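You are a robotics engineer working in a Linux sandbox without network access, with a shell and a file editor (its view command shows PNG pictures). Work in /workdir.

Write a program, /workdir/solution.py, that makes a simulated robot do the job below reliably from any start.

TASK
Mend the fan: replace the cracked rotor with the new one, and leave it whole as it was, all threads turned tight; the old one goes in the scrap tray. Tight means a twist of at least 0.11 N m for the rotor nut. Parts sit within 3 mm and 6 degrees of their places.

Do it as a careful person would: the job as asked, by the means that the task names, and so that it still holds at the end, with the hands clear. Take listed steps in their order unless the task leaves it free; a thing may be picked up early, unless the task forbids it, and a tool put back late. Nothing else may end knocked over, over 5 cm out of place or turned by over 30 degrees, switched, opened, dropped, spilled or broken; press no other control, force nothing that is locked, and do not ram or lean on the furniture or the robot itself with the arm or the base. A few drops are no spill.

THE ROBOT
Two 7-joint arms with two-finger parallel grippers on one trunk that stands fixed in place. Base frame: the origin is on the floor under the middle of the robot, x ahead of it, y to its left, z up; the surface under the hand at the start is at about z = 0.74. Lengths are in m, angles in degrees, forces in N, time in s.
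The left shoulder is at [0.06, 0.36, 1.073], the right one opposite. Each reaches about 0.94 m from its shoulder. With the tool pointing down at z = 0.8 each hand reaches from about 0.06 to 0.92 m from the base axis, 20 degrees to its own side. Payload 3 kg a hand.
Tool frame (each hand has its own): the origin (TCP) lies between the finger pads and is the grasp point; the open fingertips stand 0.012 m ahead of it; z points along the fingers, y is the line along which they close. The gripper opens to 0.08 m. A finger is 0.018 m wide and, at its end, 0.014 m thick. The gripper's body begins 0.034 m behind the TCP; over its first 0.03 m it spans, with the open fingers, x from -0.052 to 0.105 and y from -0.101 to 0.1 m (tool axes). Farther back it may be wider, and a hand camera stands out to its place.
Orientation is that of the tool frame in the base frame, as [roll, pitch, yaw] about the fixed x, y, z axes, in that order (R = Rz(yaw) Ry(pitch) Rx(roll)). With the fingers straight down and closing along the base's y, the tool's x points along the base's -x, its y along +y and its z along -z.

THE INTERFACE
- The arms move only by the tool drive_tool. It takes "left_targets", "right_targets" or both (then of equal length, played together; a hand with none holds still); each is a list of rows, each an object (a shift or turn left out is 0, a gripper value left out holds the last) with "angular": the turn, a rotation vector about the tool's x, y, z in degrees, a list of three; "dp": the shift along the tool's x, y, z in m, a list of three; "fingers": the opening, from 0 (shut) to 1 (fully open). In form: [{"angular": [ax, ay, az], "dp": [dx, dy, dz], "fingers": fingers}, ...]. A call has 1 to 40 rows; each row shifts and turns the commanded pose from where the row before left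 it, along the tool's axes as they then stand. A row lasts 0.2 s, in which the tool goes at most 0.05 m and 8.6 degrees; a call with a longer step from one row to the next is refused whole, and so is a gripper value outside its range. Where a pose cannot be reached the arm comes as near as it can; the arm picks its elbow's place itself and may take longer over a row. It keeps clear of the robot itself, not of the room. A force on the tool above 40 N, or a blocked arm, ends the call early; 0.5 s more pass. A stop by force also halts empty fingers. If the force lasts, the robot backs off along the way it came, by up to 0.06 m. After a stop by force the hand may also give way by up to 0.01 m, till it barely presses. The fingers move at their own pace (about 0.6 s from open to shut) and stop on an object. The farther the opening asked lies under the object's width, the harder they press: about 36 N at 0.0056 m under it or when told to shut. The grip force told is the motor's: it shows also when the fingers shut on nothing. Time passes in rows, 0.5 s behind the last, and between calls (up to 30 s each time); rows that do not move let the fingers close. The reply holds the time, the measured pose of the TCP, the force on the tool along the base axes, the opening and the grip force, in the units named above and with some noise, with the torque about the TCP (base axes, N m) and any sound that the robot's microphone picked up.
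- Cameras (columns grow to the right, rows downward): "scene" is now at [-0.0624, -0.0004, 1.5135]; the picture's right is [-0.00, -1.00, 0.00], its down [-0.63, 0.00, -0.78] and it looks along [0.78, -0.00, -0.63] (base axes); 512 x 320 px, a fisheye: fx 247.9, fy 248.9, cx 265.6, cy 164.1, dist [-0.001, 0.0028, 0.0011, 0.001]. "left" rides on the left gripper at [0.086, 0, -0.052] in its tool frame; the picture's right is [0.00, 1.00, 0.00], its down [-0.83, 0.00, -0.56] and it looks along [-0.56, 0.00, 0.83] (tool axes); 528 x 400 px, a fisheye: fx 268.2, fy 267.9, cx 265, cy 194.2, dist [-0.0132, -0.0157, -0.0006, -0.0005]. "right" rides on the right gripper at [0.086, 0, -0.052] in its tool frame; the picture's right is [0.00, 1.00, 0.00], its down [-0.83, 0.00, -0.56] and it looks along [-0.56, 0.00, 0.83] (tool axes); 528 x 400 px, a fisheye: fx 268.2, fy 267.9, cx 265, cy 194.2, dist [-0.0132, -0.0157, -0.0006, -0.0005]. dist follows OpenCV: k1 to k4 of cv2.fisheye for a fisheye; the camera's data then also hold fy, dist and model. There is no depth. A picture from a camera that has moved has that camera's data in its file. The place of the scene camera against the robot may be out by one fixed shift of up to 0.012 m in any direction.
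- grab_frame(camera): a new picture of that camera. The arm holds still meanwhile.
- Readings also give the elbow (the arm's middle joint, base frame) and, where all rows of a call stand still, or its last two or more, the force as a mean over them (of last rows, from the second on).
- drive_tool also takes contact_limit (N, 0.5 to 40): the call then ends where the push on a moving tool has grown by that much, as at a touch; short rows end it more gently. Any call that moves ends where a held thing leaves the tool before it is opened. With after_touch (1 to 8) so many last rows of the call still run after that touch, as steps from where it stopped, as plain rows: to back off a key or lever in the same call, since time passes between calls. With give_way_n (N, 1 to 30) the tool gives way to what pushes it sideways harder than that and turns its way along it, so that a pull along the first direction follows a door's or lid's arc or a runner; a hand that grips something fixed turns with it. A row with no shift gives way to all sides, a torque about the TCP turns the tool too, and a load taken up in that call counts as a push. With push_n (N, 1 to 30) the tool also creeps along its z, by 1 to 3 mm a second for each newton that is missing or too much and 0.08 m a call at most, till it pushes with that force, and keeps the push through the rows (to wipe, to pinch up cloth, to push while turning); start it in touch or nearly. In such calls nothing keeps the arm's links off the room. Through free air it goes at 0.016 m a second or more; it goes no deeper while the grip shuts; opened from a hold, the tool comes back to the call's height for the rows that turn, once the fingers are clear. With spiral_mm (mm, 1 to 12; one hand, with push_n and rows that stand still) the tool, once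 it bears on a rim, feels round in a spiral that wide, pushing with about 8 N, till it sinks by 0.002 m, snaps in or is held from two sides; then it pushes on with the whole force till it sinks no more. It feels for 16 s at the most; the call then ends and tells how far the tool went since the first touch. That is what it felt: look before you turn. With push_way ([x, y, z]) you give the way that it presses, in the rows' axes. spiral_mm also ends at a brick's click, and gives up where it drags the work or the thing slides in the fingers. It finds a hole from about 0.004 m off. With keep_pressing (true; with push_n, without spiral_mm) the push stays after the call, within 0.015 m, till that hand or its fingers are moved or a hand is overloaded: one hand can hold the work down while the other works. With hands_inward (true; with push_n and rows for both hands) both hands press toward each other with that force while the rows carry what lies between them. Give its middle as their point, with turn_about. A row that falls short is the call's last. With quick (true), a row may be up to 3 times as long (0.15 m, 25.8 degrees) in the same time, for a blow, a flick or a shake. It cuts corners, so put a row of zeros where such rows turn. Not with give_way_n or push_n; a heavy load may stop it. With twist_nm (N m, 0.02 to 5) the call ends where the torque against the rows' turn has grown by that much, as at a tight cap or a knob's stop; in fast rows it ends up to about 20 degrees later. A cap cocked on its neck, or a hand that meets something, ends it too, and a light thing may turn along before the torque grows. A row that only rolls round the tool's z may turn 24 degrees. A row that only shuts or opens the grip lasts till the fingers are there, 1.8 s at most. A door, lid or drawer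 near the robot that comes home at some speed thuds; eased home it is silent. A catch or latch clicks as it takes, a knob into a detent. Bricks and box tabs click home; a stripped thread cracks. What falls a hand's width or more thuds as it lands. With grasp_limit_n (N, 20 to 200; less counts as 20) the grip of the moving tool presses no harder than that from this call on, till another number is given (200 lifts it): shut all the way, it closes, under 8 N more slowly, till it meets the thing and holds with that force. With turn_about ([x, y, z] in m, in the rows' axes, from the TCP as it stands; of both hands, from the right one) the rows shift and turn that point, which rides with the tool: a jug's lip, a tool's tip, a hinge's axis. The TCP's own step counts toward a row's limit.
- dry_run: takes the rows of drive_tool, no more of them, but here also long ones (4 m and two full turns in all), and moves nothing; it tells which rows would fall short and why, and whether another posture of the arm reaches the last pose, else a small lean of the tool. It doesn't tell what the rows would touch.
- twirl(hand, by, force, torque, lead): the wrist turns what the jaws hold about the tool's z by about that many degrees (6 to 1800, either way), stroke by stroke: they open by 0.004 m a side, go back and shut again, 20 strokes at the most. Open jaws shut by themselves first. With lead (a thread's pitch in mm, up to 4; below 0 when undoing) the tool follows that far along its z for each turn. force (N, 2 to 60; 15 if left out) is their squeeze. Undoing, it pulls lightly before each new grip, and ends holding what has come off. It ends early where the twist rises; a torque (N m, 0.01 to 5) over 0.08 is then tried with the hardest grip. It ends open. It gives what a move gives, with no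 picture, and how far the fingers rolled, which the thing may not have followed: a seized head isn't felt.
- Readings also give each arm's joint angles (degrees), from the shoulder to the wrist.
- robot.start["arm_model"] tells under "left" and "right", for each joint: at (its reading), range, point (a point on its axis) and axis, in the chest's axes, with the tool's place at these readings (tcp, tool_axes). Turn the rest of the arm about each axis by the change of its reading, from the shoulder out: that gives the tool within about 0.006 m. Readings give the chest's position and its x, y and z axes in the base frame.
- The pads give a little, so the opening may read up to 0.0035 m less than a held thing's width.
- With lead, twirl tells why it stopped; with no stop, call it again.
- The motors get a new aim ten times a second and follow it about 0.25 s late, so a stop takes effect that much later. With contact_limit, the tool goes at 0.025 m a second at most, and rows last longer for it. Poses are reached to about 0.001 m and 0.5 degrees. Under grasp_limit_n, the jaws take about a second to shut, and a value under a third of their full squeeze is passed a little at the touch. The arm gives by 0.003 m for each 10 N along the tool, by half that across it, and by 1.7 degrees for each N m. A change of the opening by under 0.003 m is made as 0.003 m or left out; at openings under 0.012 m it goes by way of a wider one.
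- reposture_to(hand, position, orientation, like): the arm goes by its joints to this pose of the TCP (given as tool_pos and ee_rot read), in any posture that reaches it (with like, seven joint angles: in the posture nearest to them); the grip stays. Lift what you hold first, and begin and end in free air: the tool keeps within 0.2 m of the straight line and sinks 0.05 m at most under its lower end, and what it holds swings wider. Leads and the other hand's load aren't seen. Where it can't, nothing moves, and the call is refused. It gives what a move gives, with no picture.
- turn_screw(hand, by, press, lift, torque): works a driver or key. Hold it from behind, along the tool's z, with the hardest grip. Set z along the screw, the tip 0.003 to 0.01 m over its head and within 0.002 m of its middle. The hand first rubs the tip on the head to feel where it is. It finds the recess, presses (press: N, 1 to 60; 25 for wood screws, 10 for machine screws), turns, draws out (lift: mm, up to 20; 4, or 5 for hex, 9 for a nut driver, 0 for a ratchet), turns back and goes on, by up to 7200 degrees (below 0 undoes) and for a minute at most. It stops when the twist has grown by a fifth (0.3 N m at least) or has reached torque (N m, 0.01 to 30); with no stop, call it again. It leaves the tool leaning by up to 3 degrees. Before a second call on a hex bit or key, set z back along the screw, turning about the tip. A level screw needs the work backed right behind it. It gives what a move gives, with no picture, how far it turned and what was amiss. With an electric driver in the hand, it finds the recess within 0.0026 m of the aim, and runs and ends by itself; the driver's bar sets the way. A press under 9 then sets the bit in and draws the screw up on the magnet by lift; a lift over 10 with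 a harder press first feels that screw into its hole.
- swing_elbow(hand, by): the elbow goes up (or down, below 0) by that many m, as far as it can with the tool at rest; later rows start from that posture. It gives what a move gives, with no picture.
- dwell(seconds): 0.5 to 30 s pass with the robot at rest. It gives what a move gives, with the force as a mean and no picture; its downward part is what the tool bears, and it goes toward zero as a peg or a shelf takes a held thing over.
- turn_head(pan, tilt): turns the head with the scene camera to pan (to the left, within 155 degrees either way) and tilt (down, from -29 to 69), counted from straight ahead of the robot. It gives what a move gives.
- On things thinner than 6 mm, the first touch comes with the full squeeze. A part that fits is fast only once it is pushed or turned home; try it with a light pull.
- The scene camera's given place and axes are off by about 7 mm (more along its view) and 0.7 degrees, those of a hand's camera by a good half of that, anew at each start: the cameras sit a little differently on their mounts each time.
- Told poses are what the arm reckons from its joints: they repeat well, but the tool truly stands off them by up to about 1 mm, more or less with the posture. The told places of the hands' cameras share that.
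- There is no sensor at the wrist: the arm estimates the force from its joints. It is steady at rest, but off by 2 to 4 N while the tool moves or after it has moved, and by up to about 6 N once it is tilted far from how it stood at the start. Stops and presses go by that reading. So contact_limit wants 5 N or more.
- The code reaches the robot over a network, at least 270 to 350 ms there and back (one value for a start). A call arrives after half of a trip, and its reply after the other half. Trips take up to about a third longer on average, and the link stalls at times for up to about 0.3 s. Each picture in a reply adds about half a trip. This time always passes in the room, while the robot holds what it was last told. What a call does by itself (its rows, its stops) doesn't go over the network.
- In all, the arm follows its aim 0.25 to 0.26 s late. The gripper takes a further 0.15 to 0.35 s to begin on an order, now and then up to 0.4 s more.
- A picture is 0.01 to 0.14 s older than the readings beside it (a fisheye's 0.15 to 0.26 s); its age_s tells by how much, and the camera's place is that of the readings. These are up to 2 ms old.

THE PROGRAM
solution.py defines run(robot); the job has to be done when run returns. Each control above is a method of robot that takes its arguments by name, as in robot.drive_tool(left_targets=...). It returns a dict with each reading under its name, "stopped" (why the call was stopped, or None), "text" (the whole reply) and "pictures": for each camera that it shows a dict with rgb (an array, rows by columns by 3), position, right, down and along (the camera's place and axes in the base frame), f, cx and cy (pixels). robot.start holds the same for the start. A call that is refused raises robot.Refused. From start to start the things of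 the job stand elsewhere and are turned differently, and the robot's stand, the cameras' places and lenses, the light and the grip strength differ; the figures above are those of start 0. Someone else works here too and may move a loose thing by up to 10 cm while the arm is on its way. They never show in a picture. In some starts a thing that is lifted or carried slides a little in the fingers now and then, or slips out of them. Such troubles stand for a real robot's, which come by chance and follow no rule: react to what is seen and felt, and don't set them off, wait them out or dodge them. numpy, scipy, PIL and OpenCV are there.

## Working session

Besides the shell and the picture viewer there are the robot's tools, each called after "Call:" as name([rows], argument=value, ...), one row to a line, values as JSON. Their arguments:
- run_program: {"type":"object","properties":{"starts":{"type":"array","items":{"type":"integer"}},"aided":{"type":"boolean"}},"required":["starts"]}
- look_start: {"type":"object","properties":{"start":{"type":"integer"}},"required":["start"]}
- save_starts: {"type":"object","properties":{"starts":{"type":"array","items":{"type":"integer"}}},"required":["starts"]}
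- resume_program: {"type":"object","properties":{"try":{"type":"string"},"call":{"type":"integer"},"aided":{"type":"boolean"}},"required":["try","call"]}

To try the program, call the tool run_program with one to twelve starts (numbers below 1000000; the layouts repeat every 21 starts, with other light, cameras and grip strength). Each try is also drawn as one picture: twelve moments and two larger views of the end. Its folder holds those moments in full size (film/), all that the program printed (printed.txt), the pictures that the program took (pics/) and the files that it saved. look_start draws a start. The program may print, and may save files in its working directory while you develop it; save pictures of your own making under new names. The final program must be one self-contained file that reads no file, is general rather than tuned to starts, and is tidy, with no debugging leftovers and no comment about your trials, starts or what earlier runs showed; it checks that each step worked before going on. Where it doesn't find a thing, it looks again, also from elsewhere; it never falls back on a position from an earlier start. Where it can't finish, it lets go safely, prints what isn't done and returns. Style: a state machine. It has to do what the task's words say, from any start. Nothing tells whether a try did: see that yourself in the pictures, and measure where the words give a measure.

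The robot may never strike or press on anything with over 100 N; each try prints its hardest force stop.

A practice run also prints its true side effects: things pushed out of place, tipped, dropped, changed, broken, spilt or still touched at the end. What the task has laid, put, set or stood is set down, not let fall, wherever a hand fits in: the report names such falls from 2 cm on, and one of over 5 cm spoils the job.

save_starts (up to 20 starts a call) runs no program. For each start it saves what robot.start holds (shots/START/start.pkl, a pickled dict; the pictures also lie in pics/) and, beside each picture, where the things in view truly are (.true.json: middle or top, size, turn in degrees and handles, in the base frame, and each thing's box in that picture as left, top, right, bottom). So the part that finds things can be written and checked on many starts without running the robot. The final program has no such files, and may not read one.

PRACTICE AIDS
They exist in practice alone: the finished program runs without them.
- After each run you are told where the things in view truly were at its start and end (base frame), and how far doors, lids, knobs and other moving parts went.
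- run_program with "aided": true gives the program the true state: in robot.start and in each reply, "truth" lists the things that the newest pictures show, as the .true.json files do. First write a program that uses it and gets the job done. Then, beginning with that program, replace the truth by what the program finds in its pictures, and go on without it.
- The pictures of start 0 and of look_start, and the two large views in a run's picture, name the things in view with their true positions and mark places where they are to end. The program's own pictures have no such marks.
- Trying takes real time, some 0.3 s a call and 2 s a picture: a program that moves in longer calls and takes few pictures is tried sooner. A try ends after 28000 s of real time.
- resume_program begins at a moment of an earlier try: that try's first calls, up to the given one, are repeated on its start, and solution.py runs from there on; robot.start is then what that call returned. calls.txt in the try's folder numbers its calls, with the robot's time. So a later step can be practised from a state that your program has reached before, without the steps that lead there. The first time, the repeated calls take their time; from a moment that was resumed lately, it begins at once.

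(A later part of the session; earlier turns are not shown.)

```bash
cd /workdir && cat src/d_reach.py src/e_arm.py
```

```text
# ---------------------------------------------------------------- reach and clearance

SHOULDER = {'left': np.array([0.06, 0.36, 1.073]), 'right': np.array([0.06, -0.36, 1.073])}
SIGN = {'left': 1, 'right': -1}
FINGERS_DOWN = np.diag([-1.0, 1.0, -1.0])
REST = {side: Pose([0.5, 0.42 * sign, 1.04], FINGERS_DOWN) for side, sign in SIGN.items()}
FULL_SPAN = 0.709
CRUISE = TABLE + 0.24
WITHIN_BOTH = np.array([0.6, 0.12, TABLE])

# Balls (x, y, z, radius) in the tool frame that cover the gripper, its camera and the wrist; the fingers come last.
HAND = np.array([(0, y, z, 0.027) for y in np.linspace(-0.08, 0.08, 7) for z in (-0.056, -0.085)]
                + [(x, y, -0.122, 0.025) for x in (-0.015, 0.015) for y in (-0.07, 0.07)]
                + [(0.093, 0, -0.063, 0.021), (0.06, 0, -0.08, 0.015), (-0.032, 0, -0.062, 0.028)]
                + [(0, 0, z, 0.048) for z in (-0.13, -0.17, -0.21, -0.25)]
                + [(0, y, -0.025, 0.018) for y in (-0.022, 0.022)])


def attitude(yaw=0.0, lean=0.0, roll=0.0):
    """Fingers down with the camera on the robot's side, then rolled, leaned forward and turned to a bearing."""
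    return spin(yaw) @ rotation([0, -lean, 0]) @ spin(roll) @ FINGERS_DOWN


def outward(side, point):
    return bearing(point - SHOULDER[side])


def tip_depth(R):
    """How far the lowest corner of the fingertips lies under the TCP."""
    return np.abs(R[..., 2, :]) @ [0.009, 0.014, 0.012]


def dot(a, b):
    return (a * b).sum(axis=-1, keepdims=True)


class Posture:
    """How an arm stands, elbow up, for one tool pose or for arrays of them."""

    def __init__(self, side, p, R):
        self.side, self.p, self.R = side, p, R
        z = R[..., 2]
        flange = p - 0.207 * z
        self.forearm = unit(SHOULDER[side] - flange)
        for _ in range(3):
            offset = unit(self.forearm - dot(self.forearm, z) * z)
            self.wrist = flange + 0.088 * offset
            span = np.linalg.norm(SHOULDER[side] - self.wrist, axis=-1, keepdims=True)
            line = (SHOULDER[side] - self.wrist) / span
            rise = np.arccos(np.minimum(1, (span ** 2 + 0.3928 ** 2 - 0.3266 ** 2) / (2 * span * 0.3928))) + 0.211
            self.forearm = line * np.cos(rise) + unit(UP - line[..., 2:] * line) * np.sin(rise)
        self.span = span[..., 0]
        self.bend = np.degrees(np.arccos(np.clip(-dot(self.forearm, z), -1, 1)))[..., 0]
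        self.hinge = unit(np.cross(self.forearm, z))
        self.twist = np.degrees(np.arccos(np.clip(dot(self.hinge, unit(np.cross(UP, self.forearm))), -1, 1)))[..., 0]
        roll = np.degrees(np.arctan2(dot(offset, R[..., 1]), dot(offset, R[..., 0])))[..., 0] * SIGN[side]
        self.roll = wrap(roll + 45) - 45

    def reachable(self, barely=False):
        span, roll = (FULL_SPAN + 0.002, 160) if barely else (FULL_SPAN, 158)
        return (self.span < span) & (self.bend > 20) & (self.twist < 115) & (np.abs(self.roll + 45) < roll)

    def balls(self, forearm_radius=0.056):
        """Balls that cover the forearm and the hand; the fingers come last."""
        arm = [self.wrist + self.forearm * d for d in np.arange(0, 0.3, 0.05)]
        arm += [self.wrist + self.forearm * d + self.hinge * SIGN[self.side] * 0.075 for d in np.arange(0, 0.16, 0.05)]
        centres = np.concatenate([np.stack(arm, -2), self.p[..., None, :] + HAND[:, :3] @ self.R.swapaxes(-1, -2)], -2)
        radii = np.broadcast_to(np.append([forearm_radius] * len(arm), HAND[:, 3]), centres.shape[:-1])
        return np.concatenate([centres, radii[..., None]], -1)


def postures(side, poses):
    return Posture(side, np.array([pose.p for pose in poses]), np.array([pose.R for pose in poses]))


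def gap(many, one):
    """The least room between each set of balls in `many` and the set `one`."""
    room = (cdist(many[..., :3].reshape(-1, 3), one[:, :3]) - one[:, 3]).min(axis=1)
    return (room.reshape(many.shape[:-1]) - many[..., 3]).min(axis=-1)


def clearance(balls, columns):
    """The least room between each set of balls and the table with columns (x, y, radius, top) on it."""
    x, y, z, radius = np.moveaxis(balls, -1, 0)
    room = [np.hypot(np.maximum(np.hypot(x - cx, y - cy) - r, 0), np.maximum(z - top, 0)) for cx, cy, r, top in columns]
    return (np.min([z - TABLE, *room], axis=0) - radius).min(axis=-1)


def route(side, start, targets, step=0.04, swing=8.0, roll=None):
    """Tool poses, a row apart, through the targets; the wrist goes the way round that its range allows."""
    poses = []
    roll = Posture(side, start.p, start.R).roll if roll is None else roll
    for target in targets:
        axis = np.cross(start.R[:, 2], target.R[:, 2])
        tilt = unit(axis) * math.degrees(math.atan2(np.linalg.norm(axis), start.R[:, 2] @ target.R[:, 2]))
        twist = bearing(((rotation(tilt) @ start.R).T @ target.R)[:, 0])
        end_roll = Posture(side, target.p, target.R).roll
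        if -205 < end_roll < 115:
            wanted = (roll - end_roll) * SIGN[side]
            twist = wanted + wrap(twist - wanted)
        shift = target.p - start.p
        count = max(1, math.ceil(max(np.linalg.norm(shift) / step, math.hypot(*tilt, twist) / swing) - 0.01))
        poses += [Pose(start.p + shift * t, rotation(tilt * t) @ start.R @ spin(twist * t))
                  for t in np.arange(1, count + 1) / count]
        start, roll = target, end_roll
    return poses


def steadying_holds(centre, columns):
    """Ways for the shut right hand to bear down on the guard: the spots, from its centre, and the postures."""
    spots = np.vstack([UP * 0.184, ring(0.042, 0.171, 18), ring(0.065, 0.169, 18)])
    turns = np.array([attitude(outward('right', centre) + yaw, lean, roll) for yaw in range(-60, 61, 12)
                      for lean in (30, 40, 50, 60, 70, 78) for roll in range(-180, 180, 20)])
    spots, turns = np.repeat(spots, len(turns), axis=0), np.tile(turns, (len(spots), 1, 1))
    tips = centre + spots + UP * (tip_depth(turns) + 0.012 * turns[:, 2, 2])[:, None]
    hold = Posture('right', tips - 0.012 * turns[..., 2], turns)
    balls = hold.balls()
    good = (hold.reachable() & (hold.bend > 30) & (np.abs(hold.roll + 45) < 140)
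            & (clearance(balls[:, :-2], columns) > 0.008) & (clearance(balls, columns) > -0.003))
    return spots[good], Posture('right', hold.p[good], turns[good])


def unlike(holds, merit, count=8):
    """The holds with the most merit, leaving out those turned much like a better one."""
    merit = merit.copy()
    for _ in range(count):
        best = merit.argmax()
        if merit[best] > 0:
            yield Pose(holds.p[best], holds.R[best])
            merit[(holds.R * holds.R[best]).sum(axis=(1, 2)) > 2.7] = 0


def plan_pulls(centre, clip, columns):
    """Grips on a clip, each with holds for the right hand; those that pull hardest without tipping the fan first."""
    spots, holds = steadying_holds(centre, columns)
    balls = holds.balls()
    press, weight, footing = 30, 14, 0.134
    pulls = np.arange(0, 40, 0.25)
    moments = np.linalg.norm(press * spots[:, None, :2] - pulls[:, None] * (clip - centre)[:2], axis=2)
    strongest = np.minimum(0.25 * (moments < footing * (weight + press - pulls)).sum(axis=1), 29)
    plans = {}
    for skew, flip, lean in itertools.product((0, -16, 16), (0, 180), (0, -5, 5, -10, 10, -14, 14, -18, 18)):
        R = attitude(bearing(clip - centre) + skew + flip, lean)
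        grip = Posture('left', clip + UP * (0.002 + tip_depth(R)), R)
        if grip.reachable() and len(spots) and clearance(grip.balls()[:-2], columns) > 0.004:
            room = gap(balls, grip.balls())
            strain = 0.04 * (abs(lean) + abs(skew)) + 0.3 * np.maximum(holds.twist - 105, 0)
            merit = (strongest + 120 * np.minimum(room, 0.03) - strain) * (room > 0.015)
            if merit.max() > plans.get((skew, flip), [0])[0]:
                plans[skew, flip] = merit.max(), Pose(grip.p, R), unlike(holds, merit)
    return [plan[1:] for plan in sorted(plans.values(), key=lambda plan: -plan[0])]


def plan_approach(grip, hover, columns):
    """Stations by which the right hand gets from its rest to a pose beside the left hand with the most room."""
    left = Posture('left', grip.p, grip.R).balls()

    def room(stations, start=REST['right']):
        way = postures('right', route('right', start, stations, step=0.015))
        balls = way.balls()
        free = np.minimum(gap(balls, left), 0.01 + clearance(balls[:, :-2], columns))
        tips = clearance(np.column_stack([way.p, np.full(len(way.p), 0.016)])[:, None], columns)
        return -np.sum(np.exp(-np.minimum(free, 0.015 + tips) / 0.008)) - 0.1 * np.sum(~way.reachable())

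    direct = route('right', REST['right'], [hover])
    turns = [direct[round((len(direct) - 1) * share)].R for share in (0.6, 0.8, 1)]
    nears = [hover + polar(0.05, a, z) for a in range(-220, 0, 20) for z in (0.0, 0.015, 0.035)]
    ways = [[Pose(near.p + polar(r, a, 0.02), R), near, hover]
            for near in sorted(nears, key=lambda near: room([hover], near))[-4:]
            for r in (0.08, 0.15) for a in (-180, -155, -130, -100, -70) for R in turns]
    return max(ways, key=room)


# ---------------------------------------------------------------- the arms

class Setback(Exception):
    """A step did not work; it may on another try."""


class Arm:
    """One arm: its readings, the pose that it was last sent to, and what it holds."""

    def __init__(self, robot, side):
        self.robot, self.side = robot, side
        self.mount = self.load = self.hold = self.held_width = None
        self.snapped = False
        self.read(robot.start)
        self.aim = self.pose

    def read(self, reply):
        def own(name):
            return reply[f'{self.side}_{name}']
        self.pose = Pose(own('tool_pos'), Rotation.from_euler('xyz', own('ee_rot'), degrees=True).as_matrix())
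        self.force, self.torque = np.array(own('force')), own('moment')[2]
        self.opening, self.squeeze, self.roll = own('opening'), own('grasp_force'), own('joint angles')[6]
        self.stopped, self.text = reply.get('stopped') or '', reply.get('text') or ''
        self.snapped |= 'snap' in self.text

    def play(self, rows, **limits):
        """Drive the rows; True if all of them ran."""
        for first in range(0, len(rows), 40):
            self.read(self.robot.drive_tool(**{f'{self.side}_targets': rows[first:first + 40]}, **limits))
            if self.stopped or 'out of reach' in self.text:
                return False
        return True

    def rows(self, targets, step):
        poses = [self.aim] + route(self.side, self.aim, targets, step, roll=self.roll)
        changes = [before.inverse() @ after for before, after in zip(poses, poses[1:])]
        return [{'dp': change.p.tolist(), 'angular': Rotation.from_matrix(change.R).as_rotvec(degrees=True).tolist()}
                for change in changes]

    def can_go(self, *targets):
        rows = self.rows(targets, 0.04)
        return len(rows) <= 40 and 'fall short' not in self.robot.dry_run(**{f'{self.side}_targets': rows})['text']

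    def grips(self, width):
        return abs(self.opening - width) < 0.0035

    def mind_load(self):
        part = self.load
        if part is None:
            return
        part.pose = self.pose @ self.hold
        if self.opening < self.held_width - 0.004:
            part.astray, self.load, self.aim = True, None, self.pose
            raise Setback(f'the {part.name} slipped out of the fingers')

    def halted(self):
        reason = self.stopped or 'out of reach'
        self.read(self.robot.dwell(seconds=0.8))
        self.aim = self.pose
        self.mind_load()
        raise Setback(f'the {self.side} arm stopped: {reason}')

    def move(self, *targets, width=None, step=0.04, still=0):
        rows = self.rows(targets, step)
        if width is not None:
            rows[len(rows) // 2]['fingers'] = width / 0.08
        if not self.play(rows + [{}] * still):
            self.halted()
        self.aim = targets[-1]
        self.mind_load()

    def within_reach(self, pose):
        posture = Posture(self.side, pose.p, pose.R)
        return pose + unit((SHOULDER[self.side] - pose.p) * [1, 1, 0]) * 1.1 * max(0, posture.span - 0.7)

    def travel(self, target, width=None, still=2):
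        """Go to a pose by way of a height that clears everything on the table."""
        near = apart(self.aim.p, target.p) < 0.015 and np.trace(self.aim.R.T @ target.R) > 2.95
        height = CRUISE + 0.15 * (1 + max(self.aim.R[2, 2], target.R[2, 2]))
        overhead = [self.within_reach(pose.at(max(pose.p[2], height))) for pose in (self.aim, target)]
        self.move(*([] if near else overhead), target, width=width, still=still)
        if still and np.linalg.norm(self.pose.p - target.p) > 0.0035:
            self.aim = self.pose

    def settle(self, target):
        """Go to a nearby pose, taking out the level error that the readings show."""
        for _ in range(4):
            self.aim = self.aim + 0.6 * (self.pose.p - self.aim.p)
            self.feel(target, limit=10, step=0.005)
            if apart(self.pose.p, target.p) < 0.0006:
                break

    def feel(self, target, limit=6, step=0.002):
        """Move straight toward a pose till something is touched; True if something was."""
        if self.play(self.rows([target], step), contact_limit=limit):
            self.aim = target
        elif 'as much as was asked' in self.stopped:
            way = unit(target.p - self.aim.p)
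            self.aim = self.aim + way * (way @ (self.pose.p - self.aim.p))
        else:
            self.halted()
        self.mind_load()
        return bool(self.stopped)

    def sink(self, z, beyond=0.0, limit=6, step=0.002):
        """Go down to height z, or up to `beyond` lower, yielding to side pushes; gives how far above z it ends."""
        for _ in range(5):
            before = self.pose.p[2]
            if not self.feel(self.aim.at(z - beyond), limit, step):
                break
            if self.pose.p[2] < z + 0.002 or self.pose.p[2] > before - 0.0007:
                break
            self.move(self.aim + 1.5 * (self.pose.p - self.aim.p) * [1, 1, 0])
        return self.pose.p[2] - z

    def seek(self):
        """Feel round in a spiral till the load slips on."""
        self.play([{}] * 10, push_n=8, spiral_mm=3)
        self.aim = self.pose
        self.mind_load()

    def bear_down(self, target, force, stride):
        """Touch down at about a pose, and press straight down till the force is reached or something snaps home."""
        idle, self.snapped = self.force, False
        if not self.feel(target + UP * -0.012, limit=7):
            raise Setback(f'the {self.side} hand met nothing to press on')
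        for _ in range(8):
            push = self.force - idle
            if push[2] > force - 2 or self.snapped:
                break
            self.move(self.aim + [*push[:2] * 0.0002, max(-stride, (push[2] - force) * 0.0005)], step=0.0015)

    def jaws(self, width):
        self.play([{'fingers': width / 0.08}])

    def take(self, part):
        self.load, self.hold, self.held_width = part, self.pose.inverse() @ part.pose, self.opening
        self.hold.p[1] -= self.hold(UP * part.kind.height / 2)[1]

    def check_hold(self, slack=GRIPPED + SLID):
        """See how the load sits in the fingers."""
        hold, match, _ = fit([self.look().in_tool_frame()], self.load.kind.shape, self.hold, slack)
        if match > 0.4:
            self.hold = hold
        self.mind_load()

    def release(self, margin=0.012, away=UP * 0.03):
        self.mind_load()
        self.load = None
        self.jaws(min(0.08, self.opening + margin))
        self.move(self.aim + away, step=0.015)

    def twirl(self, by, force, **options):
        self.load = None
        self.read(self.robot.twirl(hand=self.side, by=by, force=force, lead=math.copysign(THREAD_PITCH_MM, by), **options))
        self.aim = self.pose

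    def look(self):
        return View(self.robot.grab_frame(camera=self.side)['pictures'][self.side], self.pose, self.opening, self.mount)

    def look_at(self, point, z=CRUISE + 0.02, turn=0):
        yaw = outward(self.side, point) + turn
        self.travel(self.within_reach(Pose(point - polar(0.025, yaw), attitude(yaw)).at(z)), width=0.08)
        return self.look()

    def look_round(self, point, z=CRUISE + 0.01):
        return [self.look_at(point, z + rise, turn * SIGN[self.side])
                for turn, rise in ((75, 0), (-10, 0.05), (-95, -0.01), (-180, 0.02))]

    def calibrate(self, thing):
        """Find how the camera sits on the hand, by looking at one thing from all round."""
        views = self.look_round(thing.pose.p)
        pose, match, mount = fit(views, thing.kind.shape, thing.pose, STANDING, Pose(),
                                 reaches=(16, 12, 9, 6, 4, 2.5, 1.5, 1.5))
        if match < 0.6:
            raise Setback(f'the views of the {thing.name} do not agree')
        thing.pose, self.mount = pose, mount
        return views
```

```bash
cd /workdir && cat src/f_bench.py
```

```text
# ---------------------------------------------------------------- handling things

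@dataclass(eq=False)
class Thing:
    name: str
    kind: Kind
    seat: Pose = None      # where it belongs, in the fan's frame
    pose: Pose = None      # where it was last seen or held
    astray: bool = False   # it may have fallen, and lie any way up
    done: bool = False     # it has been put where it is to stay

    def seen_at(self, pose):
        """Take a new pose, turned to the look-alike that is nearest to the old one."""
        if self.pose and self.kind.period:
            change = pose.yaw - self.pose.yaw
            pose = Pose(pose.p, pose.R @ spin(wrap(change, self.kind.period) - change))
        self.pose = pose


ALL_ROUND = range(0, 360, 15)
LEANS = (0, *(sign * lean for lean in (3, 6, 9, 12, 15, 18, 24, 30, 36, 42, 48) for sign in (1, -1)))
MILD_LEANS = [lean for lean in LEANS if abs(lean) <= 30]
# Places to look from for a missing thing, counted from the fan.
LOOKOUTS = {'left': [(-0.1, 0.15), (-0.1, -0.12), (0.0, 0.25), (-0.1, 0.42)],
            'right': [(-0.1, -0.35), (-0.12, -0.1), (0.02, -0.32), (-0.1, -0.52)]}


class Bench:
    """The things on the table, and the ways to find, pick up, set down and fit them."""

    CELL = 0.005

    def __init__(self, robot):
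        self.setbacks = Setback, robot.Refused
        self.left, self.right = Arm(robot, 'left'), Arm(robot, 'right')
        self.fan, self.tray = Thing('fan', SHUT_FAN), Thing('scrap tray', TRAY)
        self.clips = [Thing('clip', CLIP, Pose(stud + UP * CLIP_SEAT)) for stud in STUDS]
        self.guard = Thing('guard', GUARD, Pose(UP * GUARD_SEAT))
        self.nut = Thing('nut', NUT, Pose(UP * NUT_SEAT))
        self.old = Thing('cracked rotor', OLD_ROTOR, Pose(UP * ROTOR_SEAT))
        self.new = Thing('new rotor', NEW_ROTOR, Pose(UP * ROTOR_SEAT))
        self.things = [self.fan, self.tray, self.guard, self.nut, self.old, self.new, *self.clips]
        self.fan_home = Thing('place of the fan', SHUT_FAN)
        self.cells = grid((0.7, 0.15), 0.7, self.CELL)
        self.bare = np.zeros(self.cells.shape[:2], bool)

    def use(self, arm):
        """Clear the other arm out of the way."""
        other = self.right if arm is self.left else self.left
        if other.aim is not REST[other.side]:
            other.travel(REST[other.side], still=0)
        return arm

    def place_of(self, part):
        return self.fan.pose @ part.seat

    def on_table(self, thing):
        return thing.pose is not None and thing.pose.p[2] < TABLE + 0.05

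    def others(self, part):
        return [thing for thing in self.things if thing is not part and self.on_table(thing)]

    def where(self, thing):
        """A thing's pose; a part that sits on the fan has gone along with it."""
        return self.place_of(thing) if thing.pose and not (thing.astray or self.on_table(thing)) else thing.pose

    def obstacles(self, part):
        others = [thing for thing in self.things if thing is not part and thing.pose]
        return [column for thing in others for column in thing.kind.columns(self.where(thing))]

    def note_bare_table(self, view):
        self.bare |= cv2.blur(view.from_above('wood', self.cells, TABLE)[0], (3, 3)) > 0.6

    def claim(self, thing, poses):
        """Give a thing the first of the poses that is not a look-alike's; True if there is one."""
        twins = [other for other in self.things if other.kind is thing.kind and other is not thing and not other.astray]
        taken = [(self.where(twin).p, 0.014) for twin in twins]
        if thing is self.nut:
            taken.append((self.guard.pose.p, 0.1))
        for pose in poses:
            if all(apart(pose.p, point) > radius for point, radius in taken):
                thing.seen_at(pose)
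                return True
        return False

    def spot(self, view, thing, radius, z=None):
        """Look in a view for a thing standing within radius of where it was; True if it is there."""
        expected = thing.pose or Pose(view.tool.p)
        return self.claim(thing, find(view, thing.kind, upright(expected.p, z or expected.p[2], expected.yaw), radius))

    def lookouts(self, *arms):
        centre = self.fan.pose.p if self.fan.pose else WITHIN_BOTH + (0.12, 0, 0)
        return [centre + (x, y, 0) for arm in arms for x, y in LOOKOUTS[arm.side]]

    def locate(self, arm, thing):
        """Look for a thing where it was, and then from other places over the table."""
        self.use(arm)
        thing.pose = self.where(thing)
        lookouts = (arm.look_at(place, CRUISE + 0.08) for place in self.lookouts(arm))
        while True:
            if thing.pose:
                view = arm.look_at(thing.pose.p)
                self.note_bare_table(view)
                if self.spot(view, thing, 0.02) or self.spot(view, thing, 0.2, TABLE):
                    return view
            if not any(self.spot(view, thing, 0.45, TABLE) for view in lookouts):
                thing.astray = thing.seat is not None and thing.pose is not None
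                raise Setback(f'the {thing.name} is not to be seen')

    def calibrate(self, arm, thing):
        if arm.mount is None:
            self.locate(arm, thing)
            for view in arm.calibrate(thing):
                self.note_bare_table(view)

    def follow_fan(self, view):
        pose, match, _ = fit([view], self.fan.kind.shape, self.fan.pose, STANDING)
        if match > 0.5:
            self.fan.pose = pose
        return match > 0.5

    def costs(self, arm, poses, part, barely=False):
        """How awkward each tool pose is for handling a part; infinite if out of reach or obstructed."""
        stand = postures(arm.side, poses)
        balls = stand.balls(forearm_radius=0.075)[:, :-2]
        room = clearance(balls, self.obstacles(part))
        overhang = (balls[..., 0] + balls[..., 3]).max(axis=1) - stand.p[:, 0]
        lean = np.degrees(np.arccos(np.clip(-stand.R[:, 2, 2], -1, 1)))
        stretch = np.maximum(stand.span - 0.698, 0)
        cost = lean + 0.02 * np.abs(stand.roll) + 30 * overhang + 1500 * stretch - 400 * np.minimum(room, 0.025)
        above = Posture(arm.side, stand.p + UP * 0.05, stand.R)
        return np.where(stand.reachable(barely) & above.reachable(barely) & (room > (0.003 if barely else 0.006)), cost, np.inf)

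    def easiest(self, arm, poses, part, barely=False):
        costs = self.costs(arm, poses, part, barely) if poses else []
        return poses[np.argmin(costs)] if np.isfinite(costs).any() else None

    def grip_on(self, arm, part, point, leans=(0,), yaws=ALL_ROUND):
        """The easiest grip on a part that stands at a point, or None."""
        turns = [attitude(yaw, lean) for lean in leans for yaw in yaws]
        return self.easiest(arm, [Pose(point + UP * (part.kind.grip - 0.012 + tip_depth(R)), R) for R in turns], part)

    def leans_at(self, arm, part, point, yaws=ALL_ROUND):
        """The leans of the hand with which it can stand a part at a point."""
        return [lean for lean in MILD_LEANS if self.grip_on(arm, part, point, [lean], yaws)]

    def obtain(self, arm, part, leans=(0,), turns=ALL_ROUND):
        """Pick a part up with the hand at one of the given turns from it; if need be, move it nearer first."""
        for _ in range(3):
            self.locate(arm, part)
            grip = self.grip_on(arm, part, part.pose.p, leans, [part.pose.yaw + turn for turn in turns])
            if grip:
                return self.pick(arm, part, grip)
            self.ferry(part, arm, leans)
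        raise Setback(f'the {part.name} is out of reach')

    def handiest(self, part):
        """The arm that can grip a part with the least lean, or None."""
        grips = {arm: self.grip_on(arm, part, part.pose.p, LEANS) for arm in (self.left, self.right)}
        return min(filter(grips.get, grips), key=lambda arm: grips[arm].R[2, 2], default=None)

    def ferry(self, part, taker, leans=(0,)):
        """Move a part to where an arm can take it, unless it lies there already."""
        if self.grip_on(taker, part, part.pose.p, leans):
            return
        if not self.handiest(part):
            self.make_way(part)
        arm = self.handiest(part) or self.left
        self.calibrate(arm, part)
        self.locate(arm, part)
        grip = self.grip_on(arm, part, part.pose.p, LEANS)
        if not grip:
            raise Setback(f'the {part.name} is out of reach')
        self.pick(arm, part, grip)
        self.park(arm)

    def pick(self, arm, part, grip):
        expected = part.pose.p
        arm.travel(grip + UP * 0.04, width=part.kind.width + 0.022)
        if not self.spot(arm.look(), part, 0.015):
            raise Setback(f'the {part.name} is no longer where it was')
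        grip = grip + (part.pose.p - expected)
        arm.settle(grip + UP * 0.02)
        if arm.sink(grip.p[2], step=0.004) > 0.003:
            part.astray = True
            raise Setback(f'the fingers did not get round the {part.name}')
        self.grasp(arm, part)
        arm.take(part)
        arm.check_hold(GRIPPED)
        arm.move(arm.aim + UP * (0.02 if self.on_table(part) else 0.045), step=0.005)
        away = (part.pose.p - self.fan.pose.p) * [1, 1, 0]
        overlap = part.kind.radius + self.fan.kind.radius - np.linalg.norm(away)
        if expected[2] < TABLE + 0.01 and overlap > 0:
            arm.move(arm.within_reach(arm.aim + unit(away) * overlap), step=0.01)

    def grasp(self, arm, part, width=None):
        width = width or part.kind.width
        arm.jaws(0)
        if not arm.grips(width):
            arm.jaws(width + 0.012)
            part.astray = True
            raise Setback(f'the fingers missed the {part.name}')

    def propped(self, arm, tilt):
        """The tool pose that has the load touch down at the origin, tilted so that the hand leans less."""
        tool = arm.hold.inverse()
        turn = Pose(R=rotation(tilt * unit(np.cross(UP, tool.R @ (0.01, 0, 1)))))
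        return turn @ tool + UP * -turn(arm.load.kind.hull)[:, 2].min()

    def carrying(self, arm, point, z, yaws=ALL_ROUND, tilt=0):
        """The easiest tool pose that stands the load at a point, or None."""
        tool = self.propped(arm, tilt)
        return self.easiest(arm, [upright(point, z, yaw) @ tool for yaw in yaws], arm.load, barely=True)

    def free_spots(self, part, near):
        """Places on the bare table with room for a part, the nearest to a point first."""
        bare = cv2.morphologyEx(self.bare.astype(np.uint8), cv2.MORPH_CLOSE, np.ones((7, 7), np.uint8))
        room = cv2.distanceTransform(bare, cv2.DIST_L2, 5)[::4, ::4] * self.CELL
        spots = self.cells[::4, ::4][room > max(part.kind.radius + 0.012, 0.06)] + UP * TABLE
        for thing in self.others(part) + [self.fan_home] * (part is not self.fan):
            least = max(part.kind.radius + thing.kind.radius + 0.015, 0.058)
            spots = spots[np.linalg.norm((spots - thing.pose.p)[:, :2], axis=1) > least]
        return spots[np.linalg.norm((spots - near)[:, :2], axis=1).argsort()]

    def park(self, arm):
        """Set the load down on the table, if possible where the arm that needs it next can take it up again."""
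        part = arm.load
        takers = (self.right, self.left) if part is self.old else (self.left, self.right)
        if part in (self.old, self.new):
            offset = (-0.12, -0.22, 0)
        else:
            offset = (-0.04, 0.46 if part is self.guard else 0.25, 0)
        spots = self.free_spots(part, self.fan.pose.p + offset)
        tilts = [tilt for tilt in range(0, 181, 10) if abs(self.propped(arm, tilt).R[2, 1]) < 0.15]
        for tilt, taker, reach in itertools.product(tilts, takers, (0.74, 0.82)):
            handy = [spot for spot in spots if max(apart(spot, SHOULDER[one.side]) for one in (arm, taker)) < reach]
            for spot in handy[:150]:
                tool = self.carrying(arm, spot, TABLE, tilt=tilt)
                if tool and self.grip_on(taker, part, spot + polar(0.01, outward(taker.side, spot))):
                    return self.set_down(arm, tool, tilt)
        raise Setback(f'there is no room for the {part.name}')

    def set_down(self, arm, tool, tilt=0):
        part, place = arm.load, tool @ self.propped(arm, tilt).inverse()
        arm.travel(tool + UP * 0.035)
        arm.check_hold()
        tool = place @ self.propped(arm, tilt)
        arm.feel(tool + UP * 0.008, step=0.004)
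        if arm.sink(tool.p[2], beyond=0.012, step=0.0015) > 0.007:
            arm.move(tool + UP * 0.05, step=0.01)
            self.bare &= np.linalg.norm((self.cells - place.p)[..., :2], axis=-1) > 0.03
            raise Setback(f'the {part.name} met something on its way down')
        arm.release(away=(0.02 + part.kind.radius) * -tool.R[:, 2] if tilt else UP * 0.03)
        part.pose, part.astray = upright(part.pose.p, place.p[2], part.pose.yaw), part.astray or tilt > 0

    def free_hands(self):
        """Set down what is carried, and let go of anything else."""
        for arm in (self.right, self.left):
            if arm.load:
                self.park(self.use(arm))
            elif arm.squeeze > 5 and arm.opening > 0.001:
                arm.release()

    def slide_fan(self, place):
        """Take the fan by the guard's knob, ease its weight and slide it to a place on the table."""
        arm = self.left
        self.locate(arm, self.fan)
        shift = place.p - self.fan.pose.p
        grip = self.grip_on(arm, self.guard, self.place_of(self.guard).p, yaws=bearing(shift) + np.array([-90, 90]))
        if grip is None:
            raise Setback('the fan is out of reach')
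        arm.travel(grip + UP * 0.02, width=GUARD.width + 0.022, still=0)
        arm.feel(grip, step=0.004)
        self.grasp(arm, self.guard)
        there = place @ self.fan.pose.inverse() @ grip
        arm.move(grip + UP * 0.005, there + UP * 0.005, there, step=0.005)
        arm.release()
        self.fan.pose = place
        self.locate(arm, self.fan)

    def make_way(self, part):
        """Slide the shut fan aside, so that a part behind it or under it can be reached."""
        here = self.fan.pose
        for spot in [] if self.on_table(self.guard) else self.free_spots(self.fan, here.p)[:250]:
            self.fan.pose = here + (spot - here.p) * 0.8
            grip = self.grip_on(self.left, part, part.pose.at(TABLE).p, LEANS)
            self.fan.pose = here
            if grip and apart(spot, SHOULDER['left']) < 0.76:
                return self.slide_fan(Pose(spot, here.R))
        raise Setback(f'the {part.name} is out of reach')

    def put_fan_back(self):
        home, now = self.fan_home.pose, self.fan.pose
        if home and self.fan.kind is SHUT_FAN and (apart(home.p, now.p) > 0.02 or abs(wrap(home.yaw - now.yaw)) > 12):
            self.slide_fan(home)

    def thread_on(self, part, top, yaws, short=0.0):
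        """Lower the held part over the shaft or studs that end at `top`, to `short` above its seat.

        A deep fit is found by feeling round; a shallow one by trying again a little to each side.
        """
        arm, place = self.left, self.place_of(part)
        rise = top - part.seat.p[2]
        tool = self.carrying(arm, place.p, place.p[2], yaws)
        if tool is None:
            raise Setback(f'the place for the {part.name} is out of reach')
        place = upright(place.p, place.p[2], (tool @ arm.hold).yaw)
        arm.travel(tool + UP * (rise + 0.03))
        shallow = rise - short < 0.005
        for offset in (np.zeros(3), *ring(0.0016, 0, 6 if shallow else 0)):
            arm.check_hold(SLID)
            tool = place @ arm.hold.inverse() + offset
            home = tool.p[2] + short
            arm.settle(tool + UP * (rise + 0.003))
            if arm.sink(home, beyond=0.012) > 0.0035 and not shallow:
                arm.seek()
            if -0.007 < arm.pose.p[2] - home < (0.0018 if shallow else 0.0035):
                return
            arm.move(arm.aim.at(tool.p[2] + rise + 0.03), step=0.005, still=2)
        part.astray = True
        raise Setback(f'the {part.name} did not come to its seat')
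```

```bash
cd /workdir && cat src/g_rescue.py src/h_job.py
```

```text
# ---------------------------------------------------------------- fallen parts

class Rescue(Bench):
    """The ways to get back a part that has slipped out of the fingers."""

    def recover(self):
        for part in self.things:
            for _ in range(5):
                if part.astray:
                    self.search(part)
                    part.astray = not self.stands_properly(part)
                if part.astray:
                    self.stand_up(part)
            if part.astray:
                raise Setback(f'the {part.name} does not stand upright')

    def sighted_arms(self):
        return [arm for arm in (self.left, self.right) if arm.mount]

    def nearer_arm(self, point):
        return self.use(min(self.sighted_arms(), key=lambda arm: apart(point, SHOULDER[arm.side])))

    def search(self, part):
        """Look from all round at where a part fell, then at other places, and at last at the part from close by."""
        places = [part.pose.p, *self.lookouts(self.left, self.right)]
        for place in sorted(places, key=lambda place: apart(place, places[0])):
            views = self.nearer_arm(place).look_round(place, CRUISE + 0.04)
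            if self.spot_tumbled(views, part, place, 0.25):
                views = self.close_views(self.nearer_arm(part.pose.p), part)
                if self.spot_tumbled(views, part, part.pose.p, 0.025):
                    return
        part.pose = Pose(places[0])
        raise Setback(f'the {part.name} is lost')

    def spot_tumbled(self, views, part, near, radius):
        """Look in the views for a part that rests, any way up, on the table or on something on it."""
        def rests(pose):
            points = pose(part.kind.hull)
            return clearance(np.column_stack([points, np.zeros(len(points))]), self.obstacles(part)) < 0.018

        return self.claim(part, filter(rests, find_tumbled(views, part.kind, near, radius)))

    def close_views(self, arm, part):
        views = []
        top = part.pose(part.kind.hull)[:, 2].max()
        for quarter in (75, -15, -105, -180):
            yaw = outward(arm.side, part.pose.p) + quarter * SIGN[arm.side]
            poses = [Pose(part.pose.p - polar(0.015, yaw + turn), attitude(yaw + turn)).at(top + rise)
                     for rise in np.arange(0.025 + part.kind.radius / 3, 0.25, 0.025) for turn in (0, -25, 25)]
            free = np.isfinite(self.costs(arm, poses, part)) & (self.finger_room(poses, [0.08] * len(poses), part) > 0.012)
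            if free.any():
                arm.travel(poses[free.argmax()], width=0.08)
            views.append(arm.look() if free.any() else arm.look_at(part.pose.p, turn=quarter * SIGN[arm.side] / 2))
        return views

    def finger_room(self, poses, openings, part):
        balls = [[(*pose((0, side * (opening / 2 + y), z)), 0.009)
                  for side in (-1, 1) for y, z in ((0.007, 0.003), (0.013, -0.016))] for pose, opening in zip(poses, openings)]
        return clearance(np.array(balls), self.obstacles(part))

    def stands_properly(self, part):
        """Whether a part stands upright on the table, in the tray or on its seat."""
        pose, seat = part.pose, self.place_of(part)
        if apart(pose.p, seat.p) < 0.003:
            z, play = seat.p[2], 0.01 if part is self.nut else 0.003
        else:
            z, play = TRAY_FLOOR if apart(pose.p, self.tray.pose.p) < 0.08 else TABLE, 0.003
        if pose.tilt > (25 if part.kind.small else 4) or abs(pose.p[2] - z) > play:
            return False
        part.pose = upright(pose.p, z, pose.yaw)
        return True

    @staticmethod
    def tumbled_grips(kind, pose):
        """Grips on a part that lies anyhow: the tool's pose, the width held, and how far it is from the usual grip."""
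        frame = spin(bearing(pose.R[:, 2])) @ rotation([0, pose.tilt, 0])
        across = [(frame @ attitude(yaw, lean), kind.width, abs(lean)) for yaw in ALL_ROUND for lean in range(-180, 180, 6)]
        if kind.small:
            endwise = [(attitude(bearing(pose.R[:, 2]) + turn, lean), kind.height - 0.001, 200)
                       for turn in (-90, 90) for lean in LEANS if abs(pose.tilt - 90) < 20]
            floor = max(TABLE, pose(kind.hull)[:, 2].min())
            return [(Pose(pose(UP * 0.0095), R).at(floor + lift + tip_depth(R)), width, skew + 2000 * lift)
                    for R, width, skew in across + endwise if R[2, 2] < -0.6 and abs(R[2, 1]) < 0.1
                    for lift in np.linspace(0.002, kind.radius - 0.002, 3)]
        grips = [(Pose(pose(UP * (kind.grip - 0.012 + tip_depth(frame.T @ R))), R), width, skew)
                 for R, width, skew in across if R[2, 2] < -0.6 and skew < 40]
        if kind is GUARD:
            by_lug = [(pose @ Pose(stud * 1.04 + UP * 0.002, attitude(bearing(stud), -skew, roll)), LUG_WIDTH, 100 + skew)
                      for stud in STUDS for skew in range(0, 181, 6) for roll in (0, 180)]
            return grips + [grip for grip in by_lug if grip[0].R[2, 2] < -0.4]
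        return grips + [(Pose(pose(UP * (0.004 - tip_depth(frame.T @ R))), R), width, skew)
                        for R, width, skew in across if R[2, 2] < -0.6 and skew >= 150]

    def stand_up(self, part):
        """Pick a part up as it lies, and set it on the table as nearly upright as the hand allows."""
        grips, widths, skews = zip(*self.tumbled_grips(part.kind, part.pose), (part.pose, 0, np.inf))
        room = self.finger_room(grips, np.add(widths, 0.012), part)
        cramped = np.where(room > -0.003, -3000 * np.minimum(room, 0.004), np.inf)
        costs = {arm: 0.3 * self.costs(arm, grips, part, barely=True) + skews + cramped for arm in self.sighted_arms()}
        arm = min(costs, key=lambda arm: costs[arm].min() + 60 * apart(part.pose.p, SHOULDER[arm.side]))
        if not np.isfinite(costs[arm].min()):
            return self.uncover(part)
        grip, width = grips[costs[arm].argmin()], widths[costs[arm].argmin()]
        self.use(arm).travel(grip + 0.035 * unit(UP - grip.R[2, 1] * grip.R[:, 1]), width=width + 0.012)
        arm.feel(grip)
        self.grasp(arm, part, width)
        arm.take(part)
        if arm.feel(arm.aim + UP * 0.05, limit=9, step=0.004):
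            arm.release()
            raise Setback(f'the {part.name} is caught')
        arm.check_hold()
        self.park(arm)

    def uncover(self, part):
        """Take away what keeps the fingers from a part: the rotor if it lies in the fan, or else the fan."""
        rotor = self.new if self.on_table(self.old) else self.old
        if self.on_table(part):
            self.make_way(part)
        elif part is self.nut and not self.on_table(rotor):
            by_right = rotor is self.old and self.grip_on(self.right, rotor, self.where(rotor).p, MILD_LEANS)
            arm = self.right if by_right else self.left
            self.obtain(arm, rotor, MILD_LEANS)
            self.park(arm)
        else:
            raise Setback(f'the fingers cannot get at the {part.name}')


# ---------------------------------------------------------------- the job

class State(Enum):
    """The steps of the job, in their order."""
    SURVEY = 'find the fan, the new rotor and the scrap tray'
    FETCH = 'bring the new rotor within reach'
    UNCLIP = 'pull the clips off'
    OPEN = 'lift the guard off'
    UNSCREW = 'take the nut off'
    REMOVE = 'take the cracked rotor off'
    MOUNT = 'put the new rotor on'
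    SCREW = 'turn the nut on tight'
    CLOSE = 'put the guard back'
    CLIP = 'press the clips home'
    SCRAP = 'lay the cracked rotor in the scrap tray'
    DONE = 'done'


class Job(Rescue):
    """A state machine: each state has a method of its name, which gives the next state or raises Setback."""

    TRIES = 8

    def survey(self):
        left_view, right_view = self.left.look(), self.right.look()
        self.note_bare_table(left_view)
        self.note_bare_table(right_view)
        self.spot(left_view, self.fan, 0.5, TABLE)
        self.calibrate(self.left, self.fan)
        self.fan_home.pose = self.fan.pose
        for thing in (self.tray, self.new):
            if not self.spot(right_view, thing, 0.5, TABLE):
                self.locate(self.right, thing)
        for thing in (self.fan, self.tray, self.new):
            self.bare |= np.linalg.norm(self.cells - thing.pose.p * [1, 1, 0], axis=-1) < thing.kind.radius + 0.01
        for part in (self.guard, self.nut, self.old, *self.clips):
            part.pose = self.place_of(part)
        self.clips.sort(key=lambda clip: -apart(clip.pose.p, SHOULDER['left']))
        return State.FETCH

    def fetch(self):
        self.locate(self.handiest(self.new) or self.left, self.new)
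        self.ferry(self.new, self.left)
        self.put_fan_back()
        self.calibrate(self.right, self.new)
        return State.UNCLIP

    def unclip(self):
        for clip in self.clips:
            if not self.on_table(clip):
                self.pull_off(clip)
                self.park(self.left)
        return State.OPEN

    def reach_round(self, clip):
        """Put the left fingers round a clip; gives the right hand's way to just over the guard."""
        left, columns = self.left, SHUT_FAN.columns(self.fan.pose)
        for grip, holds in plan_pulls(self.fan.pose.p, clip.pose.p, columns):
            left.travel(grip + UP * 0.045, width=CLIP.width + 0.011, still=1)
            left.aim = left.pose
            if left.feel(grip, step=0.004) and left.pose.p[2] > grip.p[2] + 0.003:
                raise Setback('the fingers did not get round a clip')
            for hold in holds:
                way = plan_approach(grip, hold + UP * 0.01, columns)
                if self.right.can_go(*way, hold):
                    return way
        centre = self.fan.pose.p
        for spot in self.free_spots(self.fan, centre + 0.035 * unit(WITHIN_BOTH - centre))[:1]:
            self.slide_fan(Pose(spot, self.fan.pose.R))
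        raise Setback('the fan had to be moved for both hands to reach it')

    def pull_off(self, clip):
        """Pull a clip off its stud while the right hand holds the fan down."""
        left, right = self.left, self.right
        self.locate(left, self.fan)
        clip.pose = self.place_of(clip)
        far, near, hover = self.reach_round(clip)
        self.grasp(left, clip)
        grip, hold = left.aim, left.pose.inverse() @ clip.pose
        try:
            right.move(far, near, width=0)
            right.move(hover, step=0.015, still=1)
            right.bear_down(hover + UP * -0.01, 28, stride=0.008)
            for rise in (0.012, 0.004, 0.004):
                left.move(left.aim + UP * rise, step=0.001)
                if left.grips(CLIP.width) and left.pose.p[2] > left.aim.p[2] - 0.002:
                    clip.pose = left.pose @ hold
                    left.take(clip)
                    return
            raise Setback('a clip did not come off')
        finally:
            if not left.load:
                left.move(grip if left.grips(CLIP.width) else left.aim, step=0.003)
                left.jaws(CLIP.width + 0.011)
            if apart(right.aim.p, hover.p) < 0.03:
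                right.move(hover, step=0.005)
                right.move(near, far, REST['right'])

    def open(self):
        self.fan.kind = OPEN_FAN
        if not self.on_table(self.guard):
            self.obtain(self.left, self.guard, turns=(-60, 60, 180))
            self.park(self.left)
        return State.UNSCREW

    def centre_on_nut(self):
        """Bring the open fingers round the nut on the shaft; gives how far it stands above its seat."""
        arm, nut = self.left, self.nut
        R = attitude(outward('left', self.fan.pose.p))
        if apart(arm.aim.p, self.fan.pose.p) > 0.01:
            self.locate(arm, self.fan)
            arm.travel(Pose(self.place_of(nut).p + UP * 0.05, R), width=0.046, still=0)
        arm.move(Pose(arm.aim.p, R), still=2)
        view = arm.look()
        self.follow_fan(view)
        place = self.place_of(nut)
        fits = [fit([view], NUT.shape, place + UP * rise, np.array([0.0003, 0.0003, 0.004, 0, 0, 0])) for rise in (0, 0.004, 0.008)]
        nut.pose, match, _ = max(fits, key=lambda result: result[1])
        if match < 0.3:
            raise Setback('the nut is not on the shaft')
        arm.settle(Pose(nut.pose.p + UP * NUT.grip, R))
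        return nut.pose.p[2] - place.p[2]

    def unscrew(self):
        arm = self.left
        for by, force in [(-20, 50)] + [(-1100, 20)] * 6:
            if self.on_table(self.nut):
                return State.REMOVE
            self.centre_on_nut()
            arm.twirl(by, force)
            if 'come off' in arm.stopped and arm.grips(NUT.width):
                self.nut.pose = Pose(arm.pose.p - UP * NUT.grip)
                arm.take(self.nut)
                arm.move(arm.aim + UP * 0.02, step=0.004)
                self.park(arm)
        raise Setback('the nut did not come off')

    def remove(self):
        left, right, old = self.left, self.right, self.old
        self.locate(left, old)
        if not self.on_table(old):
            old.seat = self.new.seat = Pose(old.seat.p, spin(old.pose.yaw - self.fan.pose.yaw))
            if self.grip_on(right, old, old.pose.p + polar(0.005, 45), self.tray_leans()):
                self.lay_in_tray()
            else:
                self.obtain(left, old)
                self.park(left)
        return State.MOUNT

    def mount(self):
        arm = self.left
        self.locate(arm, self.fan)
        self.obtain(arm, self.new)
        self.thread_on(self.new, SHAFT_TOP, [self.place_of(self.new).yaw + turn for turn in (0, 120, 240)])
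        arm.release()
        self.follow_fan(self.locate(arm, self.new))
        return State.MOUNT if self.on_table(self.new) else State.SCREW

    def screw(self):
        arm = self.left
        if self.on_table(self.new):
            return State.MOUNT
        if self.on_table(self.nut):
            self.locate(arm, self.fan)
            self.obtain(arm, self.nut)
            self.thread_on(self.nut, SHAFT_TOP, ALL_ROUND, short=0.0078)
            arm.twirl(720, 15)
        for _ in range(8):
            self.centre_on_nut()
            arm.twirl(1000, 15, torque=1.5 * TIGHT)
            if 'twist' in arm.stopped and self.centre_on_nut() < 0.0015 and self.tighten():
                arm.move(arm.aim + UP * 0.03, step=0.015)
                return State.CLOSE
        raise Setback('the nut did not come tight')

    def tighten(self):
        """Turn the seated nut a little further with a hard grip; True if it holds against that."""
        arm = self.left
        self.grasp(arm, self.nut)
        idle, twists = arm.torque, []
        for _ in range(8):
            arm.move(arm.aim @ Pose(R=spin(1.7)), still=2)
            twists.append(arm.torque)
        arm.jaws(0.046)
        return np.percentile(twists, 75) - (idle + arm.torque) / 2 > 1.2 * TIGHT

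    def close(self):
        arm = self.left
        if self.on_table(self.guard):
            self.locate(arm, self.fan)
            self.obtain(arm, self.guard, turns=(-60, 60))
            self.thread_on(self.guard, STUD_TOP, [self.fan.pose.yaw])
            arm.release()
        self.locate(arm, self.guard)
        if self.on_table(self.guard):
            raise Setback('the guard is not on the fan')
        self.fan.kind = SHUT_FAN
        return State.CLIP

    def clip(self):
        for clip in self.clips:
            if not clip.done:
                self.push_on(clip)
        self.locate(self.left, self.fan)
        self.put_fan_back()
        return State.SCRAP

    def push_on(self, clip):
        """Set a clip on its stud and press it home."""
        arm = self.left
        self.locate(arm, self.fan)
        place = self.place_of(clip).p
        yaws = [bearing(place - self.fan.pose.p) + turn for turn in (0, -9, 9, -18, 18, 180, 171, 189, 162, 198)]
        leans = self.leans_at(arm, clip, place, yaws)
        if not leans:
            self.put_fan_back()
            raise Setback('a stud is out of reach')
        R = self.grip_on(arm, clip, place, leans, yaws).R
        arm.snapped = False
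        if self.on_table(clip):
            self.obtain(arm, clip, leans)
            turn = clip.pose.yaw - bearing(-arm.pose.R[:, 0])
            self.thread_on(clip, STUD_TOP, [yaw + turn for yaw in yaws], short=0.001)
            arm.release(margin=0.011)
        self.locate(arm, clip)
        if self.on_table(clip):
            raise Setback('a clip is not on its stud')
        clip.done = arm.snapped or self.press_home(clip.pose.p, R)
        if not clip.done:
            self.pull_off(clip)
            raise Setback('a clip did not snap home')

    def press_home(self, place, R):
        """Press on a clip with the shut fingertips; True if it snapped."""
        arm = self.left
        edge = (np.clip(-0.05 * R[2, 0], -0.007, 0.007), 0, 0.012)
        touch = Pose(place + UP * CLIP_HEIGHT - R @ edge, R)
        arm.travel(touch + UP * 0.01, width=0, still=5)
        arm.bear_down(touch, 34, stride=0.004)
        arm.move(touch + UP * 0.012, step=0.004)
        return arm.snapped

    def tray_leans(self):
        return self.leans_at(self.right, self.old, self.tray.pose.p + (0.005, 0, 0))

    def lay_in_tray(self):
        arm = self.right
        self.locate(arm, self.tray)
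        self.obtain(arm, self.old, self.tray_leans())
        tool = self.carrying(arm, self.tray.pose.p, TRAY_FLOOR)
        if tool is None:
            raise Setback('the scrap tray is out of reach')
        self.set_down(arm, tool)
        self.old.done = True

    def scrap(self):
        arm, old, tray = self.right, self.old, self.tray
        if not old.done:
            self.ferry(old, arm, self.tray_leans())
            self.lay_in_tray()
        old.done = self.spot(self.locate(arm, tray), old, 0.02) and apart(old.pose.p, tray.pose.p) < 0.02
        if not old.done:
            raise Setback('the cracked rotor does not lie in the tray')
        return State.DONE

    def withdraw(self):
        """Set down whatever is held, and take both hands away."""
        for step in (self.free_hands, self.put_fan_back, lambda: self.use(self.left), lambda: self.use(self.right)):
            try:
                step()
            except self.setbacks as setback:
                print(f'While withdrawing: {setback}.')

    def run(self, state=State.SURVEY):
        tries = dict.fromkeys(State, 0)
        while state is not State.DONE and tries[state] < self.TRIES:
            tries[state] += 1
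            try:
                self.free_hands()
                self.recover()
                state = getattr(self, state.name.lower())()
            except self.setbacks as setback:
                print(f'While trying to {state.value}: {setback}.')
        self.withdraw()
        steps = list(State)
        undone = [step.value for step in steps[steps.index(state):-1]]
        print('Not done: ' + '; '.join(undone) + '.' if undone else 'The fan is mended and the cracked rotor is in the tray.')


def run(robot):
    Job(robot).run()
```

```bash
cd /workdir && cat tools/build.sh && tools/build.sh && tail -5 solution.py && ls && ls -d */024* 2>/dev/null; cat tools/lg.sh; cat tools/ed.py
```

```text
#!/bin/bash
# build.sh [dev [STOP [snapfile]]]
cd /workdir; cat src/[a-z]_*.py > solution.py
if [ "$1" = dev ]; then
  echo "STOP = '$2'" >> solution.py; echo "SNAP = '$( [ -n "$3" ] && cat $3 )'" >> solution.py; cat dev/hooks.py >> solution.py
  [ -n "$EXTRA" ] && cat $EXTRA >> solution.py
fi
python3 -c "import solution" && wc -l solution.py
1583 solution.py


def run(robot):
    Job(robot).run()

dev
pics
runs
shots
solution.py
src
start0
tools
view
runs/024_start0
runs/024_start1
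runs/024_start10
runs/024_start11
runs/024_start12
runs/024_start2
runs/024_start3
runs/024_start5
runs/024_start6
runs/024_start7
runs/024_start8
runs/024_start9
#!/bin/bash
# lg.sh run/start from to [width]
f=/workdir/runs/${1/\//_start}/log.txt
awk -v a=$2 -v b=$3 '/^[0-9]+ /{n=$1} n>=a && n<=b' $f | grep -v -e '^      T' -e grab_frame | cut -c1-${4:-200}
def edit(f):
    global s,fn
    fn='/workdir/'+f; s=open(fn).read()
def save(): open(fn,'w').write(s)
def rep(a,b):
    global s
    assert s.count(a)==1,(s.count(a),a)
    s=s.replace(a,b); save()
def between(a,b,new):
    global s
    i=s.index(a); j=s.index(b,i) if b else len(s)
    s=s[:i]+new+s[j:]; save()
```

```bash
cd /workdir && cat runs/024_start12/printed.txt | head -30; grep -n -i -e slip -e lost -e reach runs/024_start12/log.txt | cut -c1-200 | head -30; ls runs/024_start12 runs/024_start12/film
```

```text
[262] DROP ('clip', 'in', 0.1, 0.9)
[266] While trying to press the clips home: the clip slipped out of the fingers.
[341] While trying to press the clips home: the clip is lost.
[417] While trying to press the clips home: the clip is lost.
[493] While trying to press the clips home: the clip is lost.
[526] While trying to press the clips home: the clip is out of reach.
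[542] While trying to press the clips home: the clip is out of reach.
[558] While trying to press the clips home: the clip is out of reach.
[574] While trying to press the clips home: the clip is out of reach.
[575] Not done: press the clips home; lay the cracked rotor in the scrap tray.
80:46 102.4 L pull_off.reach_round.feel [0.7598,0.012,0.8963] [-179.8,5.2,119.9] [1.3,1.8,-0.3] Mz -0.1 o 0.0265 g 0.1 
81:47 dry_run right every row is in reach
105:67 161.6 L pull_off.reach_round.feel [0.76,0.1838,0.8964] [-180.0,18.1,60.1] [1.4,0.3,-0.9] Mz -0.03 o 0.0263 g 0.1 
106:68 dry_run right every row is in reach
131:89 218.2 L pull_off.reach_round.feel [0.6107,0.0983,0.8966] [-179.8,14.0,164.1] [-1.9,1.4,-2.2] Mz -0.05 o 0.0257 g 0.0 
132:90 dry_run right every row is in reach
407:>>>> While trying to press the clips home: the clip slipped out of the fingers.
519:>>>> While trying to press the clips home: the clip is lost.
632:>>>> While trying to press the clips home: the clip is lost.
745:>>>> While trying to press the clips home: the clip is lost.
796:>>>> While trying to press the clips home: the clip is out of reach.
822:>>>> While trying to press the clips home: the clip is out of reach.
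848:>>>> While trying to press the clips home: the clip is out of reach.
874:>>>> While trying to press the clips home: the clip is out of reach.
runs/024_start12:
calls.txt
film
film.png
log.txt
pics
printed.txt
snap_000_SURVEY.txt
snap_013_FETCH.txt
snap_041_UNCLIP.txt
snap_106_OPEN.txt
snap_121_UNSCREW.txt
snap_149_REMOVE.txt
snap_169_MOUNT.txt
snap_189_SCREW.txt
snap_228_CLOSE.txt
snap_249_CLIP.txt
solution.py

runs/024_start12/film:
00_0s.png
01_46s.png
02_87s.png
03_132s.png
04_190s.png
05_270s.png
06_583s.png
07_869s.png
08_1142s.png
09_1339s.png
10_1568s.png
11_1770s.png
```

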